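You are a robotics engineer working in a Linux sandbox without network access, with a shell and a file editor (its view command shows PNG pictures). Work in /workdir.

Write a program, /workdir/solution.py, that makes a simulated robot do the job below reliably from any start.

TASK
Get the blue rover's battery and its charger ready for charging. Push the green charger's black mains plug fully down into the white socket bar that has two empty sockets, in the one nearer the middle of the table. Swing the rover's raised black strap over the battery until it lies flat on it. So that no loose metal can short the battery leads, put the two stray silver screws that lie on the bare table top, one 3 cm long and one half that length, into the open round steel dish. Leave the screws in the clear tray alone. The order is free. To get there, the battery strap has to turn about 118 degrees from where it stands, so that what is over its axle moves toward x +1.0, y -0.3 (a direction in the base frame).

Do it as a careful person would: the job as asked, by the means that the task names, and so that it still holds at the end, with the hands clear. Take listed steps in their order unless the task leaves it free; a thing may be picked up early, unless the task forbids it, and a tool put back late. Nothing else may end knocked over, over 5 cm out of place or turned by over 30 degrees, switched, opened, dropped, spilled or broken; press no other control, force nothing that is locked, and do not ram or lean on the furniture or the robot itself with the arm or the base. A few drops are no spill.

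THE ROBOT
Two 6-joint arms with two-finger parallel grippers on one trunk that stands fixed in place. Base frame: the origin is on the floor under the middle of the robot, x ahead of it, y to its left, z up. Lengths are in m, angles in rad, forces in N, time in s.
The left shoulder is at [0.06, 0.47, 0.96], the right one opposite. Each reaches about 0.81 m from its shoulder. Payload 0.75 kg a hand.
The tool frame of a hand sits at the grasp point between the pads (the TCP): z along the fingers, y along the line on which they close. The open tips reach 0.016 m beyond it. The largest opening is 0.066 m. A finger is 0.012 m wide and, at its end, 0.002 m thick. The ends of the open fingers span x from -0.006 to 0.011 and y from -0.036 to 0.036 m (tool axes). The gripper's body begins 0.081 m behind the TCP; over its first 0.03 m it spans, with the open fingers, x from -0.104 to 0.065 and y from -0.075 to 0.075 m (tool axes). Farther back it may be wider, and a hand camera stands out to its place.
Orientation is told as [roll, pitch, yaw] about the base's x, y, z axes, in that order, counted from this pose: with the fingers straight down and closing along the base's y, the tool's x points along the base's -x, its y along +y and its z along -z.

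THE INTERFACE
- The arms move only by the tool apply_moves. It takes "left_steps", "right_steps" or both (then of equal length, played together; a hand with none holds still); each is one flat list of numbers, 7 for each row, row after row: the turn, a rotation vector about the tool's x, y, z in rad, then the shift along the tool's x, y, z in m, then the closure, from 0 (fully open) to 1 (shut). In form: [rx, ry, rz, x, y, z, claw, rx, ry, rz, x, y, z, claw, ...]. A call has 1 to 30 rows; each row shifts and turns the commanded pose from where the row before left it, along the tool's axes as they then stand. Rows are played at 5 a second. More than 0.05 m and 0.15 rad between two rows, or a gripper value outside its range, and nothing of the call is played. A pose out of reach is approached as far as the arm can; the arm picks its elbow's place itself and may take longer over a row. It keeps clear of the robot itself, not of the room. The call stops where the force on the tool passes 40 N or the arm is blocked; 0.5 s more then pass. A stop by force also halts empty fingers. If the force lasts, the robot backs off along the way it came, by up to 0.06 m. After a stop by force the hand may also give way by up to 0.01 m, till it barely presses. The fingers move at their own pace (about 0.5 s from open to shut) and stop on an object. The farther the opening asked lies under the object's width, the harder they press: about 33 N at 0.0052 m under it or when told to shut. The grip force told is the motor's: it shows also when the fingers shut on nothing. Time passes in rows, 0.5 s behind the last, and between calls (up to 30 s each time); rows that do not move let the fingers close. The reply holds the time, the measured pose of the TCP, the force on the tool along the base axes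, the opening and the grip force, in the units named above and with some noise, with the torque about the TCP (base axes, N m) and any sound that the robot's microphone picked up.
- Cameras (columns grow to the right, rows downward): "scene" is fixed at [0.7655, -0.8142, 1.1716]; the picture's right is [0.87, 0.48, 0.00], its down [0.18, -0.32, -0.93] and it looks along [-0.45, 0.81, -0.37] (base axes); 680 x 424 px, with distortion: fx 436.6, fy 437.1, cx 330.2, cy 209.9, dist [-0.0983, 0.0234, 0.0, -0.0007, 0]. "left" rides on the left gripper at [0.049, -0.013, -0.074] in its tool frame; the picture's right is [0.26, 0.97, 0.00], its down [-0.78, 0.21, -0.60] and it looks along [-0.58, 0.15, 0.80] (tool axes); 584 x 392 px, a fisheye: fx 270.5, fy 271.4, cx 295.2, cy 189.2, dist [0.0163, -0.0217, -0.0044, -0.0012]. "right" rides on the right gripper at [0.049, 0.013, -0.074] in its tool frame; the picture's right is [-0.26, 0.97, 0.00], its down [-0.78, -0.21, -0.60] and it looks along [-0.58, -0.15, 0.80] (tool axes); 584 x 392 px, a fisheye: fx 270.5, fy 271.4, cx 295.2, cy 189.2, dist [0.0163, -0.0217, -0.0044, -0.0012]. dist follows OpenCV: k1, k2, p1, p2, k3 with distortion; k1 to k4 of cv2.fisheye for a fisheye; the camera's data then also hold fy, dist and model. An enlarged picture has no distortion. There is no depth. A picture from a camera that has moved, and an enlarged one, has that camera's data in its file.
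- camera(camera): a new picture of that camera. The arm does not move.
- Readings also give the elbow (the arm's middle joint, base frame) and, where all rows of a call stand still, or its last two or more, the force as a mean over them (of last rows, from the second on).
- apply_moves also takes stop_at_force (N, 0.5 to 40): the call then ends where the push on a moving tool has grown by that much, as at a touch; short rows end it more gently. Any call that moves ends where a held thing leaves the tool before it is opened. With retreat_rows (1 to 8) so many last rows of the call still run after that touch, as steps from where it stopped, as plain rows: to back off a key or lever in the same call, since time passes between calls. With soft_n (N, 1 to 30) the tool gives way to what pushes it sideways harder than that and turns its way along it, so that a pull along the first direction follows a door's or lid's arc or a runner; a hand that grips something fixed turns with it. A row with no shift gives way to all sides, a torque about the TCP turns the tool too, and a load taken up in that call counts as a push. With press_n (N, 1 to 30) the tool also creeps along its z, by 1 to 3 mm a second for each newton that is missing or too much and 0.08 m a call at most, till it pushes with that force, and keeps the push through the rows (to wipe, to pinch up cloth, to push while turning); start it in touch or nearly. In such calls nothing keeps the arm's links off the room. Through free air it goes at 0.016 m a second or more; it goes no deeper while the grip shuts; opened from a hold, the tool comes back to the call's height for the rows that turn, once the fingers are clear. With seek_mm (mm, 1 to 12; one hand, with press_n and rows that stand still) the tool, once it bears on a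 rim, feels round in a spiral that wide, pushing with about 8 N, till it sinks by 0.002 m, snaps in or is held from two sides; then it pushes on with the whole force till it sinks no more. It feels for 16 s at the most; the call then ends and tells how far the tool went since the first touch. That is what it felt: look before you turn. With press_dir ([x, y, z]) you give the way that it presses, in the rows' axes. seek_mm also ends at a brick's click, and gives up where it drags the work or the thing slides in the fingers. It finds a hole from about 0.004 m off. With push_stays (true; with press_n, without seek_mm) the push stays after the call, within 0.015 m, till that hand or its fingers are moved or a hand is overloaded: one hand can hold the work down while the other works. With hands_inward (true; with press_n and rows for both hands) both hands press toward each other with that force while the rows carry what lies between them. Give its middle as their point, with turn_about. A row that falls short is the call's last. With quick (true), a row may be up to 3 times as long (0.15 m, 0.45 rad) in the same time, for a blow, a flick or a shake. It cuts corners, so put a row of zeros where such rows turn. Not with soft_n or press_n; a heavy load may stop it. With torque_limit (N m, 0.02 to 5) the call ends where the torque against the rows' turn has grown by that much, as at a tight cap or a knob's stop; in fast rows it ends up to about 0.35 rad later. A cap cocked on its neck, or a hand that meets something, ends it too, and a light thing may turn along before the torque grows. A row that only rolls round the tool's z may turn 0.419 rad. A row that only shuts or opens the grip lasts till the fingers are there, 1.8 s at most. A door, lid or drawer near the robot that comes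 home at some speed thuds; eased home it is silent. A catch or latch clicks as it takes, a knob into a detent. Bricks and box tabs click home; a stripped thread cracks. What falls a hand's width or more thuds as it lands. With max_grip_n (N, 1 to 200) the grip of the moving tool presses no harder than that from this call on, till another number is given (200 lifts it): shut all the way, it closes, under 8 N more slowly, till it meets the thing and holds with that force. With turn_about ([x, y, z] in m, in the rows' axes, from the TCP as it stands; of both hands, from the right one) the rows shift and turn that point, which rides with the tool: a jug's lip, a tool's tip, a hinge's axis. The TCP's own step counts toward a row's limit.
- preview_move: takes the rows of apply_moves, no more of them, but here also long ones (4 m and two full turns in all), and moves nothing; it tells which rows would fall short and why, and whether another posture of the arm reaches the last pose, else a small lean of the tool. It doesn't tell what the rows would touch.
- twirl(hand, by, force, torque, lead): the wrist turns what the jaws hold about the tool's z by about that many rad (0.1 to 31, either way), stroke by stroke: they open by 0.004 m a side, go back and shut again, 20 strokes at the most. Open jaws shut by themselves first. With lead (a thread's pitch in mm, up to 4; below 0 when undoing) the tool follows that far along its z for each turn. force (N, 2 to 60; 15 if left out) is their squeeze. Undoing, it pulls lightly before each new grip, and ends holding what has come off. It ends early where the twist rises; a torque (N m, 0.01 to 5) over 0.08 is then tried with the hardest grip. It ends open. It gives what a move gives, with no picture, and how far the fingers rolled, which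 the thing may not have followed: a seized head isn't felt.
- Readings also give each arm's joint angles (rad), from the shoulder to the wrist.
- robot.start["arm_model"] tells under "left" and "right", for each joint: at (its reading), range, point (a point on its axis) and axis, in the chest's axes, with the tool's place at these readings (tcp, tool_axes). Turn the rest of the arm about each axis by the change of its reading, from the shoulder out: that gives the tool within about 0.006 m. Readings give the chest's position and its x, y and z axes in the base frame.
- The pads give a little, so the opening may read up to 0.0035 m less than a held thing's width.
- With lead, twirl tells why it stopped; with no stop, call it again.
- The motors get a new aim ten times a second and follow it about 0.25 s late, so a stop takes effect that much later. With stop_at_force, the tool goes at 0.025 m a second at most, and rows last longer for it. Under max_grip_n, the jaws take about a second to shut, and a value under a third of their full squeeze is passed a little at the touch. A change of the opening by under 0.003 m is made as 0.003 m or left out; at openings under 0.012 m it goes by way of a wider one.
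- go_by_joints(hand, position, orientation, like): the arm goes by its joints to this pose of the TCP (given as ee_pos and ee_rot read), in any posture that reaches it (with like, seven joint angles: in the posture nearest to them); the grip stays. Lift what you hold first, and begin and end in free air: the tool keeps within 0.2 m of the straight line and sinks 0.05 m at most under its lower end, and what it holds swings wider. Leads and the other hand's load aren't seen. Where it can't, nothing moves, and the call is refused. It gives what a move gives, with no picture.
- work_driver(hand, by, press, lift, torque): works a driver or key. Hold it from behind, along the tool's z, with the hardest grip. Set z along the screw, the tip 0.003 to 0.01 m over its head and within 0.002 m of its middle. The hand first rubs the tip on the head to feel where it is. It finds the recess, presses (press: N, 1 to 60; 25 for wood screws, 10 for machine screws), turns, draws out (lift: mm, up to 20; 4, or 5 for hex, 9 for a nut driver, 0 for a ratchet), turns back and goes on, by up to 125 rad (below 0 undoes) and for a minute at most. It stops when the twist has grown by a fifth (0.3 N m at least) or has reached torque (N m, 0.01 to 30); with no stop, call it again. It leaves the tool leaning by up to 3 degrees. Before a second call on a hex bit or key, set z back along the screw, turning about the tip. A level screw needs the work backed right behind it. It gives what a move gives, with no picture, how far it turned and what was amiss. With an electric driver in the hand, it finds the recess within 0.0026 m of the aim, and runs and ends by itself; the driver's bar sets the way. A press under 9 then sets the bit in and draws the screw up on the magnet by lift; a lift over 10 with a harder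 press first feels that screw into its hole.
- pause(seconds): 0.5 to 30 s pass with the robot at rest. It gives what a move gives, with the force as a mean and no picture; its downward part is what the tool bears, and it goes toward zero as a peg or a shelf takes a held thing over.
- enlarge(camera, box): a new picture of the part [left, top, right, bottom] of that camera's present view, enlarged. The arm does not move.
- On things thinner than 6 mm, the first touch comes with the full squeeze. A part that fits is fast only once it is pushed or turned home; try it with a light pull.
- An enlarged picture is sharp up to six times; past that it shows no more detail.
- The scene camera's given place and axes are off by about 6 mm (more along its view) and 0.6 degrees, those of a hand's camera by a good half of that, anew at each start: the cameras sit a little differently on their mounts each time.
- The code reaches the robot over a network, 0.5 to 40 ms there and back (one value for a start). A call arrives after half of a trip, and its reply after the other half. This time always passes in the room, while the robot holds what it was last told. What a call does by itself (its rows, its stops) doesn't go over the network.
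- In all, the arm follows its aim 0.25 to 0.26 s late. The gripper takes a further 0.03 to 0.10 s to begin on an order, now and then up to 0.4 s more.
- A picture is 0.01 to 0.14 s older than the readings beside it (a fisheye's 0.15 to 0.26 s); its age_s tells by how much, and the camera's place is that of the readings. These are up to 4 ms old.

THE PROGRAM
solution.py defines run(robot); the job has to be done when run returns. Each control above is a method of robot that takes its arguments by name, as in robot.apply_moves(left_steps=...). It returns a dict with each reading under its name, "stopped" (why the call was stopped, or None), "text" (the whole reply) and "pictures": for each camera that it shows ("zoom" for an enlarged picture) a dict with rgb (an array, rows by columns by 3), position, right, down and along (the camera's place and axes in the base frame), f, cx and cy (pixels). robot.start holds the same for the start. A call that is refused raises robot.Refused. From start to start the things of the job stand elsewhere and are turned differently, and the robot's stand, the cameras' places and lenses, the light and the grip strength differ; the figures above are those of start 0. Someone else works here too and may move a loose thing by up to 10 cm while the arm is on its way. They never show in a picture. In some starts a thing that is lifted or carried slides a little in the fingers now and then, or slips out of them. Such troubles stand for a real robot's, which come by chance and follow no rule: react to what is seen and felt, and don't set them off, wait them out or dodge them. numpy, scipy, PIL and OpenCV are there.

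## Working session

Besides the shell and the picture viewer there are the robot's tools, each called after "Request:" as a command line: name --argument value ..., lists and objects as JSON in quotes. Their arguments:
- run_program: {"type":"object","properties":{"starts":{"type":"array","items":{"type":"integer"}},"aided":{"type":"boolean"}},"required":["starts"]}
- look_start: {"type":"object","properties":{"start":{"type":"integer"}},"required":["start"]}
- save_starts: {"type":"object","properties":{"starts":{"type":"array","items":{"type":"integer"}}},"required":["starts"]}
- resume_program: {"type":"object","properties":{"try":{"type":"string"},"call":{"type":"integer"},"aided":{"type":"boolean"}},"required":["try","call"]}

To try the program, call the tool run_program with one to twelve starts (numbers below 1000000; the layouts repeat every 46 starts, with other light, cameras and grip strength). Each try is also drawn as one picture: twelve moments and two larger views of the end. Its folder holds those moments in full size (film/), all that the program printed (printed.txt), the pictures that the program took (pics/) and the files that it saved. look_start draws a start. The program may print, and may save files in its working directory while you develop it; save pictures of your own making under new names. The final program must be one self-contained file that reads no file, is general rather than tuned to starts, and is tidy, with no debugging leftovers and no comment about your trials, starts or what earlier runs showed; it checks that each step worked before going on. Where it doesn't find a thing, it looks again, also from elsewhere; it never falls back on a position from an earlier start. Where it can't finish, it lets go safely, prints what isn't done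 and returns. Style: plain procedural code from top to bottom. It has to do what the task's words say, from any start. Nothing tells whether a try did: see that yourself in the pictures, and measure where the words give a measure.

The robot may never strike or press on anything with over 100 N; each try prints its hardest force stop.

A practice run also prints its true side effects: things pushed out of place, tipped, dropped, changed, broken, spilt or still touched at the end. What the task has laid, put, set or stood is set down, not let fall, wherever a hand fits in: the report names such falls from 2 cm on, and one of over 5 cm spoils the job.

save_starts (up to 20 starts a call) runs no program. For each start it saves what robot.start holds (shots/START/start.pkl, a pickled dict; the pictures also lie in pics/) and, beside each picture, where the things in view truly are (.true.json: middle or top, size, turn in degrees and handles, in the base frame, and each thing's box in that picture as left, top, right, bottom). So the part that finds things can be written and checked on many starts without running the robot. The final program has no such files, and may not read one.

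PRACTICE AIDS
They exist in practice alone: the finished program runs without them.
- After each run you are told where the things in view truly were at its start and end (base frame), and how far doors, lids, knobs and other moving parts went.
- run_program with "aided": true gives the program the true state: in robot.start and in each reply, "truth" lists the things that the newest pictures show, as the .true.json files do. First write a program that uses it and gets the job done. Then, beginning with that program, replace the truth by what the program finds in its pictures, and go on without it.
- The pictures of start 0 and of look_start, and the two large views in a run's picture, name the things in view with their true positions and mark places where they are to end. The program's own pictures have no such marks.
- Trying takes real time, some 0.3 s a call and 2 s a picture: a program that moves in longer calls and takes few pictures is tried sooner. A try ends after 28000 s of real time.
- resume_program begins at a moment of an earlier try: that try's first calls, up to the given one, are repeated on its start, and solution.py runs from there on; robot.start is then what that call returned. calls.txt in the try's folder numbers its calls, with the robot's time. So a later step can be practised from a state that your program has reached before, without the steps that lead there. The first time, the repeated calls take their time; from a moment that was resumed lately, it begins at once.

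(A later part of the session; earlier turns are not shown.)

Request:
run_program --starts '[24,18,5,28,7,10]' --aided true

```text
start 24: the program ran to its end; ended at 524 s after 341 calls; force stops 0; side effects: none; picture: runs/015_start24/film.png
truly, at the start (base frame, m): battery charger plug middle [0.48, -0.238, 0.761], turned 134.0 degrees; socket middle [0.352, -0.31, 0.768], turned 90.0 degrees; battery strap middle [0.472, 0.259, 0.88], turned to 120.0 degrees (shut -3.0, open 170.0); long screw middle [0.63, -0.155, 0.742], turned 129.0 degrees; steel parts dish middle [0.572, -0.249, 0.752], turned -84.0 degrees; short screw middle [0.412, -0.376, 0.742], turned 80.0 degrees; balance wire middle [0.45, 0.121, 0.798]; balance wire middle [0.453, 0.119, 0.799]; balance wire middle [0.456, 0.118, 0.798]; balance wire middle [0.458, 0.118, 0.798]; start button middle [0.407, -0.038, 0.788], slid to -0.0 (shut 0.0, open 0.002); battery power lead middle [0.484, 0.092, 0.799]; battery return lead middle [0.495, 0.09, 0.796]; motor nut middle [0.417, 0.236, 0.827], turned 75.0 degrees; balance board middle [0.34, 0.055, 0.744], turned 90.0 degrees; charger mode switch middle [0.407, -0.08, 0.789], slid to 0.0 (shut 0.0, open 0.01)
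truly, at the end (base frame, m): battery charger plug middle [0.352, -0.31, 0.782], turned 90.0 degrees; socket middle [0.352, -0.31, 0.768], turned 90.0 degrees; battery strap middle [0.519, 0.246, 0.852], turned to -0.4 degrees (shut -3.0, open 170.0); long screw middle [0.545, -0.18, 0.749], turned -150.0 degrees; steel parts dish middle [0.555, -0.182, 0.752], turned -83.0 degrees; short screw middle [0.568, -0.186, 0.749], turned 128.0 degrees; slotted wall panel middle [0.408, 0.332, 0.849], turned 76.0 degrees; motor nut middle [0.427, 0.263, 0.827], turned 76.0 degrees; motor nut middle [0.418, 0.235, 0.827], turned 76.0 degrees; motor nut middle [0.443, 0.226, 0.827], turned 76.0 degrees; rover battery middle [0.518, 0.267, 0.839], turned 76.0 degrees; drive wheel middle [0.394, 0.256, 0.778], turned to 0.0 degrees (shut 0.0, open 360.0); rover chassis middle [0.56, 0.397, 0.805], turned 76.0 degrees; organiser lid middle [0.525, 0.623, 0.818], turned to 91.0 degrees (shut 0.0, open 92.0); controller module middle [0.594, 0.338, 0.849], turned 76.0 degrees; battery charger cord middle [0.426, -0.253, 0.769]
truly, parts that move: battery strap turns from -3 (shut) to 170 (open) degrees: 120 at the start, -0.4 to 120 on the way, -0.4 at the end; start button slides from 0 (shut) to 2 (open) mm: -0 at the start, -0 to -0 on the way, -0 at the end; charger mode switch slides from 0 (shut) to 10 (open) mm: 0 at the start, 0 to 0 on the way, 0 at the end; drive wheel turns from 0 (shut) to 360 (open) degrees: 0 at the start, 0 to 0 on the way, 0 at the end; drive wheel turns from 0 (shut) to 360 (open) degrees: 0 at the start, 0 to 0 on the way, 0 at the end; drive wheel turns from 0 (shut) to 360 (open) degrees: 0 at the start, 0 to 0 on the way, 0 at the end; organiser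 lid turns from 0 (shut) to 92 (open) degrees: 91 at the start, 91 to 91 on the way, 91 at the end; drive wheel turns from 0 (shut) to 360 (open) degrees: 0 at the start, 0 to 0 on the way, 0 at the end
200 TROUBLE the long screw was not gripped

start 18: the program ran to its end; ended at 601 s after 393 calls; force stops 0; side effects: none; picture: runs/015_start18/film.png
truly, at the start (base frame, m): battery charger plug middle [0.518, -0.148, 0.761], turned 54.0 degrees; socket middle [0.352, -0.31, 0.768], turned 90.0 degrees; battery strap middle [0.472, 0.259, 0.88], turned to 120.0 degrees (shut -3.0, open 170.0); long screw middle [0.57, -0.094, 0.742], turned 123.0 degrees; steel parts dish middle [0.593, -0.275, 0.752], turned 104.0 degrees; short screw middle [0.42, -0.377, 0.742], turned 101.0 degrees; balance wire middle [0.45, 0.121, 0.798]; motor nut middle [0.441, 0.228, 0.827], turned 75.0 degrees; balance wire middle [0.453, 0.119, 0.799]; balance wire middle [0.456, 0.118, 0.798]; balance wire middle [0.458, 0.118, 0.798]; battery power lead middle [0.484, 0.092, 0.799]; battery return lead middle [0.495, 0.09, 0.796]; balance board middle [0.34, 0.055, 0.744], turned 90.0 degrees; start button middle [0.407, -0.038, 0.788], slid to -0.0 (shut 0.0, open 0.002); drive wheel middle [0.393, 0.258, 0.778], turned to 0.0 degrees (shut 0.0, open 360.0)
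truly, at the end (base frame, m): battery charger plug middle [0.352, -0.31, 0.782], turned 90.0 degrees; socket middle [0.352, -0.31, 0.768], turned 90.0 degrees; battery strap middle [0.519, 0.246, 0.852], turned to -0.4 degrees (shut -3.0, open 170.0); long screw middle [0.589, -0.267, 0.749], turned -163.0 degrees; steel parts dish middle [0.593, -0.275, 0.752], turned 104.0 degrees; short screw middle [0.592, -0.286, 0.749], turned 111.0 degrees; slotted wall panel middle [0.408, 0.331, 0.849], turned 76.0 degrees; motor nut middle [0.427, 0.263, 0.827], turned 76.0 degrees; motor nut middle [0.419, 0.234, 0.827], turned 76.0 degrees; drive wheel middle [0.395, 0.255, 0.778], turned to 0.0 degrees (shut 0.0, open 360.0); rover battery middle [0.518, 0.266, 0.839], turned 76.0 degrees; rover chassis middle [0.56, 0.397, 0.805], turned 76.0 degrees; organiser lid middle [0.525, 0.623, 0.818], turned to 91.0 degrees (shut 0.0, open 92.0); battery charger cord middle [0.406, -0.259, 0.758]; controller module middle [0.595, 0.338, 0.849], turned 76.0 degrees; timber stand middle [0.524, 0.281, 0.776], turned 76.0 degrees
truly, parts that move: battery strap turns from -3 (shut) to 170 (open) degrees: 120 at the start, -0.4 to 120 on the way, -0.4 at the end; start button slides from 0 (shut) to 2 (open) mm: -0 at the start, -0 to -0 on the way, -0 at the end; drive wheel turns from 0 (shut) to 360 (open) degrees: 0 at the start, 0 to 0 on the way, 0 at the end; organiser lid turns from 0 (shut) to 92 (open) degrees: 91 at the start, 91 to 91 on the way, 91 at the end; drive wheel turns from 0 (shut) to 360 (open) degrees: 0 at the start, 0 to 0 on the way, 0 at the end; drive wheel turns from 0 (shut) to 360 (open) degrees: 0 at the start, 0 to 0 on the way, 0 at the end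; drive wheel turns from 0 (shut) to 360 (open) degrees: 0 at the start, 0 to 0 on the way, 0 at the end; drive wheel turns from 0 (shut) to 360 (open) degrees: 0 at the start, 0 to 0 on the way, 0 at the end
201 TROUBLE the long screw was not gripped
244 TROUBLE the long screw was not gripped

start 5: the program ran to its end; ended at 410 s after 257 calls; force stops 0; side effects: none; picture: runs/015_start5/film.png
truly, at the start (base frame, m): battery charger plug middle [0.5, -0.277, 0.761], turned -136.0 degrees; socket middle [0.352, -0.31, 0.768], turned 90.0 degrees; battery strap middle [0.472, 0.259, 0.88], turned to 120.0 degrees (shut -3.0, open 170.0); long screw middle [0.63, -0.076, 0.742], turned 10.0 degrees; steel parts dish middle [0.588, -0.169, 0.752], turned -144.0 degrees; short screw middle [0.592, -0.352, 0.742], turned -1.0 degrees; balance wire middle [0.45, 0.121, 0.798]; balance wire middle [0.453, 0.119, 0.799]; balance wire middle [0.456, 0.118, 0.798]; balance wire middle [0.458, 0.118, 0.798]; motor nut middle [0.417, 0.236, 0.827], turned 75.0 degrees; battery power lead middle [0.484, 0.092, 0.799]; start button middle [0.407, -0.038, 0.788], slid to -0.0 (shut 0.0, open 0.002); battery return lead middle [0.495, 0.09, 0.796]; balance board middle [0.34, 0.055, 0.744], turned 90.0 degrees; balance board lead middle [0.344, 0.011, 0.746]
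truly, at the end (base frame, m): battery charger plug middle [0.352, -0.31, 0.782], turned 90.0 degrees; socket middle [0.352, -0.31, 0.768], turned 90.0 degrees; battery strap middle [0.518, 0.246, 0.852], turned to -0.4 degrees (shut -3.0, open 170.0); long screw middle [0.583, -0.182, 0.749], turned 31.0 degrees; steel parts dish middle [0.588, -0.169, 0.752], turned -144.0 degrees; short screw middle [0.584, -0.147, 0.749], turned -3.0 degrees; slotted wall panel middle [0.407, 0.332, 0.849], turned 75.0 degrees; motor nut middle [0.426, 0.264, 0.827], turned 75.0 degrees; motor nut middle [0.417, 0.235, 0.827], turned 75.0 degrees; motor nut middle [0.442, 0.227, 0.827], turned 75.0 degrees; rover battery middle [0.517, 0.267, 0.839], turned 75.0 degrees; organiser lid middle [0.525, 0.623, 0.818], turned to 91.0 degrees (shut 0.0, open 92.0); rover chassis middle [0.559, 0.397, 0.805], turned 75.0 degrees; controller module middle [0.594, 0.338, 0.849], turned 75.0 degrees; battery charger cord middle [0.413, -0.256, 0.758]; terminal block middle [0.452, 0.652, 0.75], turned 33.0 degrees
truly, parts that move: battery strap turns from -3 (shut) to 170 (open) degrees: 120 at the start, -0.4 to 120 on the way, -0.4 at the end; start button slides from 0 (shut) to 2 (open) mm: -0 at the start, -0 to -0 on the way, -0 at the end; drive wheel turns from 0 (shut) to 360 (open) degrees: 0 at the start, 0 to 0 on the way, 0 at the end; drive wheel turns from 0 (shut) to 360 (open) degrees: 0 at the start, 0 to 0 on the way, 0 at the end; drive wheel turns from 0 (shut) to 360 (open) degrees: 0 at the start, 0 to 0 on the way, 0 at the end; organiser lid turns from 0 (shut) to 92 (open) degrees: 91 at the start, 91 to 91 on the way, 91 at the end; drive wheel turns from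 0 (shut) to 360 (open) degrees: 0 at the start, 0 to 0 on the way, 0 at the end; drive wheel turns from 0 (shut) to 360 (open) degrees: 0 at the start, 0 to 0 on the way, 0 at the end

start 28: the program ran to its end; ended at 1416 s after 911 calls; force stops 11, the hardest at 40 N; side effects: none; picture: runs/015_start28/film.png
truly, at the start (base frame, m): battery charger plug middle [0.481, -0.145, 0.76], turned 180.0 degrees; socket middle [0.352, -0.31, 0.768], turned 90.0 degrees; battery strap middle [0.472, 0.259, 0.88], turned to 120.0 degrees (shut -3.0, open 170.0); long screw middle [0.582, -0.147, 0.742], turned 167.0 degrees; steel parts dish middle [0.58, -0.222, 0.752], turned 92.0 degrees; short screw middle [0.522, -0.289, 0.742], turned 161.0 degrees; charge current dial middle [0.408, -0.121, 0.793], turned to 0.0 degrees (shut 0.0, open 180.0); motor nut middle [0.416, 0.236, 0.827], turned 75.0 degrees; balance wire middle [0.45, 0.121, 0.798]; balance wire middle [0.453, 0.119, 0.799]; balance wire middle [0.456, 0.118, 0.798]; motor nut middle [0.441, 0.228, 0.827], turned 75.0 degrees; balance wire middle [0.458, 0.118, 0.798]; charger mode switch middle [0.407, -0.08, 0.789], slid to 0.0 (shut 0.0, open 0.01); battery power lead middle [0.484, 0.092, 0.799]; motor nut middle [0.425, 0.265, 0.827], turned 75.0 degrees
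truly, at the end (base frame, m): battery charger plug middle [0.352, -0.31, 0.782], turned 90.0 degrees; socket middle [0.352, -0.31, 0.768], turned 90.0 degrees; battery strap middle [0.519, 0.246, 0.852], turned to -0.4 degrees (shut -3.0, open 170.0); long screw middle [0.59, -0.235, 0.749], turned -157.0 degrees; steel parts dish middle [0.59, -0.223, 0.752], turned 87.0 degrees; short screw middle [0.586, -0.221, 0.749], turned -164.0 degrees; slotted wall panel middle [0.408, 0.332, 0.849], turned 76.0 degrees; motor nut middle [0.418, 0.234, 0.827], turned 76.0 degrees; motor nut middle [0.443, 0.226, 0.827], turned 76.0 degrees; rover battery middle [0.518, 0.267, 0.839], turned 76.0 degrees; drive wheel middle [0.394, 0.256, 0.778], turned to 0.0 degrees (shut 0.0, open 360.0); rover chassis middle [0.559, 0.397, 0.805], turned 76.0 degrees; battery charger cord middle [0.408, -0.256, 0.774]; controller module middle [0.594, 0.338, 0.849], turned 76.0 degrees; organiser lid middle [0.525, 0.623, 0.818], turned to 91.0 degrees (shut 0.0, open 92.0); timber stand middle [0.524, 0.281, 0.776], turned 76.0 degrees
truly, parts that move: battery strap turns from -3 (shut) to 170 (open) degrees: 120 at the start, -0.4 to 120 on the way, -0.4 at the end; charge current dial turns from 0 (shut) to 180 (open) degrees: 0 at the start, 0 to 0 on the way, 0 at the end; charger mode switch slides from 0 (shut) to 10 (open) mm: 0 at the start, 0 to 0 on the way, 0 at the end; start button slides from 0 (shut) to 2 (open) mm: -0 at the start, -0 to -0 on the way, -0 at the end; drive wheel turns from 0 (shut) to 360 (open) degrees: 0 at the start, 0 to 0 on the way, 0 at the end; drive wheel turns from 0 (shut) to 360 (open) degrees: 0 at the start, 0 to 0 on the way, 0 at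 the end; drive wheel turns from 0 (shut) to 360 (open) degrees: 0 at the start, 0 to 0 on the way, 0 at the end; organiser lid turns from 0 (shut) to 92 (open) degrees: 91 at the start, 91 to 91 on the way, 91 at the end
114 TROUBLE the plug slipped from the fingers
209 TROUBLE the plug did not go fully home
434 TROUBLE the pins did not find the holes
552 TROUBLE the plug did not go fully home
726 TROUBLE the plug did not go fully home

start 7: the program ran to its end; ended at 423 s after 256 calls; force stops 1, the hardest at 40 N; side effects: none; picture: runs/015_start7/film.png
truly, at the start (base frame, m): battery charger plug middle [0.459, -0.246, 0.761], turned -2.0 degrees; socket middle [0.352, -0.31, 0.768], turned 90.0 degrees; battery strap middle [0.472, 0.259, 0.88], turned to 120.0 degrees (shut -3.0, open 170.0); long screw middle [0.521, -0.081, 0.742], turned -150.0 degrees; steel parts dish middle [0.58, -0.255, 0.752], turned 174.0 degrees; balance wire middle [0.45, 0.121, 0.798]; balance wire middle [0.453, 0.119, 0.799]; balance wire middle [0.456, 0.118, 0.798]; balance wire middle [0.458, 0.118, 0.798]; battery power lead middle [0.484, 0.092, 0.799]; battery return lead middle [0.495, 0.09, 0.796]; balance board middle [0.34, 0.055, 0.744], turned 90.0 degrees; drive wheel middle [0.393, 0.258, 0.778], turned to 0.0 degrees (shut 0.0, open 360.0); slotted wall panel middle [0.407, 0.333, 0.849], turned 75.0 degrees; start button middle [0.407, -0.038, 0.788], slid to -0.0 (shut 0.0, open 0.002); balance board lead middle [0.344, 0.011, 0.746]
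truly, at the end (base frame, m): battery charger plug middle [0.352, -0.31, 0.782], turned 90.0 degrees; socket middle [0.352, -0.31, 0.768], turned 90.0 degrees; battery strap middle [0.519, 0.245, 0.852], turned to -0.4 degrees (shut -3.0, open 170.0); long screw middle [0.582, -0.262, 0.749], turned -158.0 degrees; steel parts dish middle [0.58, -0.255, 0.752], turned 174.0 degrees; short screw middle [0.583, -0.244, 0.749], turned 22.0 degrees; slotted wall panel middle [0.408, 0.331, 0.849], turned 76.0 degrees; motor nut middle [0.428, 0.262, 0.827], turned 76.0 degrees; motor nut middle [0.452, 0.257, 0.827], turned 76.0 degrees; motor nut middle [0.419, 0.234, 0.827], turned 76.0 degrees; motor nut middle [0.444, 0.226, 0.827], turned 76.0 degrees; drive wheel middle [0.395, 0.255, 0.778], turned to 0.0 degrees (shut 0.0, open 360.0); rover battery middle [0.518, 0.266, 0.839], turned 76.0 degrees; rover chassis middle [0.56, 0.396, 0.805], turned 76.0 degrees; battery charger cord middle [0.429, -0.251, 0.767]; controller module middle [0.595, 0.338, 0.849], turned 76.0 degrees
truly, parts that move: battery strap turns from -3 (shut) to 170 (open) degrees: 120 at the start, -0.4 to 120 on the way, -0.4 at the end; drive wheel turns from 0 (shut) to 360 (open) degrees: 0 at the start, 0 to 0 on the way, 0 at the end; start button slides from 0 (shut) to 2 (open) mm: -0 at the start, -0 to -0 on the way, -0 at the end; charger mode switch slides from 0 (shut) to 10 (open) mm: 0 at the start, 0 to 0 on the way, 0 at the end; drive wheel turns from 0 (shut) to 360 (open) degrees: 0 at the start, 0 to 0 on the way, 0 at the end; drive wheel turns from 0 (shut) to 360 (open) degrees: 0 at the start, 0 to 0 on the way, 0 at the end; organiser lid turns from 0 (shut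) to 92 (open) degrees: 91 at the start, 91 to 91 on the way, 91 at the end; charge current dial turns from 0 (shut) to 180 (open) degrees: 0 at the start, 0 to 0 on the way, 0 at the end

start 10: the program ran to its end; ended at 551 s after 344 calls; force stops 0; side effects: none; picture: runs/015_start10/film.png
truly, at the start (base frame, m): battery charger plug middle [0.492, -0.203, 0.761], turned -101.0 degrees; socket middle [0.352, -0.31, 0.768], turned 90.0 degrees; battery strap middle [0.472, 0.259, 0.88], turned to 120.0 degrees (shut -3.0, open 170.0); long screw middle [0.625, -0.167, 0.742], turned 100.0 degrees; steel parts dish middle [0.59, -0.25, 0.752], turned 90.0 degrees; balance wire middle [0.45, 0.121, 0.798]; balance wire middle [0.453, 0.119, 0.799]; balance wire middle [0.456, 0.118, 0.798]; balance wire middle [0.458, 0.118, 0.798]; motor nut middle [0.417, 0.236, 0.827], turned 75.0 degrees; motor nut middle [0.441, 0.228, 0.827], turned 75.0 degrees; battery power lead middle [0.484, 0.092, 0.799]; start button middle [0.407, -0.038, 0.788], slid to -0.0 (shut 0.0, open 0.002); charge current dial middle [0.408, -0.121, 0.793], turned to 0.0 degrees (shut 0.0, open 180.0); battery return lead middle [0.495, 0.09, 0.796]; balance board middle [0.34, 0.055, 0.744], turned 90.0 degrees
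truly, at the end (base frame, m): battery charger plug middle [0.352, -0.31, 0.782], turned 90.0 degrees; socket middle [0.352, -0.31, 0.768], turned 90.0 degrees; battery strap middle [0.519, 0.246, 0.852], turned to -0.4 degrees (shut -3.0, open 170.0); long screw middle [0.584, -0.257, 0.749], turned 17.0 degrees; steel parts dish middle [0.59, -0.25, 0.752], turned 90.0 degrees; short screw middle [0.582, -0.245, 0.749], turned -162.0 degrees; slotted wall panel middle [0.408, 0.331, 0.849], turned 76.0 degrees; motor nut middle [0.419, 0.234, 0.827], turned 76.0 degrees; motor nut middle [0.444, 0.226, 0.827], turned 76.0 degrees; battery charger cord middle [0.417, -0.248, 0.775]; rover battery middle [0.518, 0.266, 0.839], turned 76.0 degrees; rover chassis middle [0.56, 0.396, 0.805], turned 76.0 degrees; organiser lid middle [0.525, 0.623, 0.818], turned to 91.0 degrees (shut 0.0, open 92.0); controller module middle [0.595, 0.338, 0.849], turned 76.0 degrees; timber stand middle [0.524, 0.281, 0.776], turned 76.0 degrees; kitchen scale middle [0.57, -0.455, 0.749], turned 90.0 degrees
truly, parts that move: battery strap turns from -3 (shut) to 170 (open) degrees: 120 at the start, -0.4 to 120 on the way, -0.4 at the end; start button slides from 0 (shut) to 2 (open) mm: -0 at the start, -0 to -0 on the way, -0 at the end; charge current dial turns from 0 (shut) to 180 (open) degrees: 0 at the start, 0 to 0 on the way, 0 at the end; drive wheel turns from 0 (shut) to 360 (open) degrees: 0 at the start, 0 to 0 on the way, 0 at the end; drive wheel turns from 0 (shut) to 360 (open) degrees: 0 at the start, 0 to 0 on the way, 0 at the end; drive wheel turns from 0 (shut) to 360 (open) degrees: 0 at the start, 0 to 0 on the way, 0 at the end; organiser lid turns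 from 0 (shut) to 92 (open) degrees: 91 at the start, 91 to 91 on the way, 91 at the end; drive wheel turns from 0 (shut) to 360 (open) degrees: 0 at the start, 0 to 0 on the way, 0 at the end
132 TROUBLE the plug was not found
```

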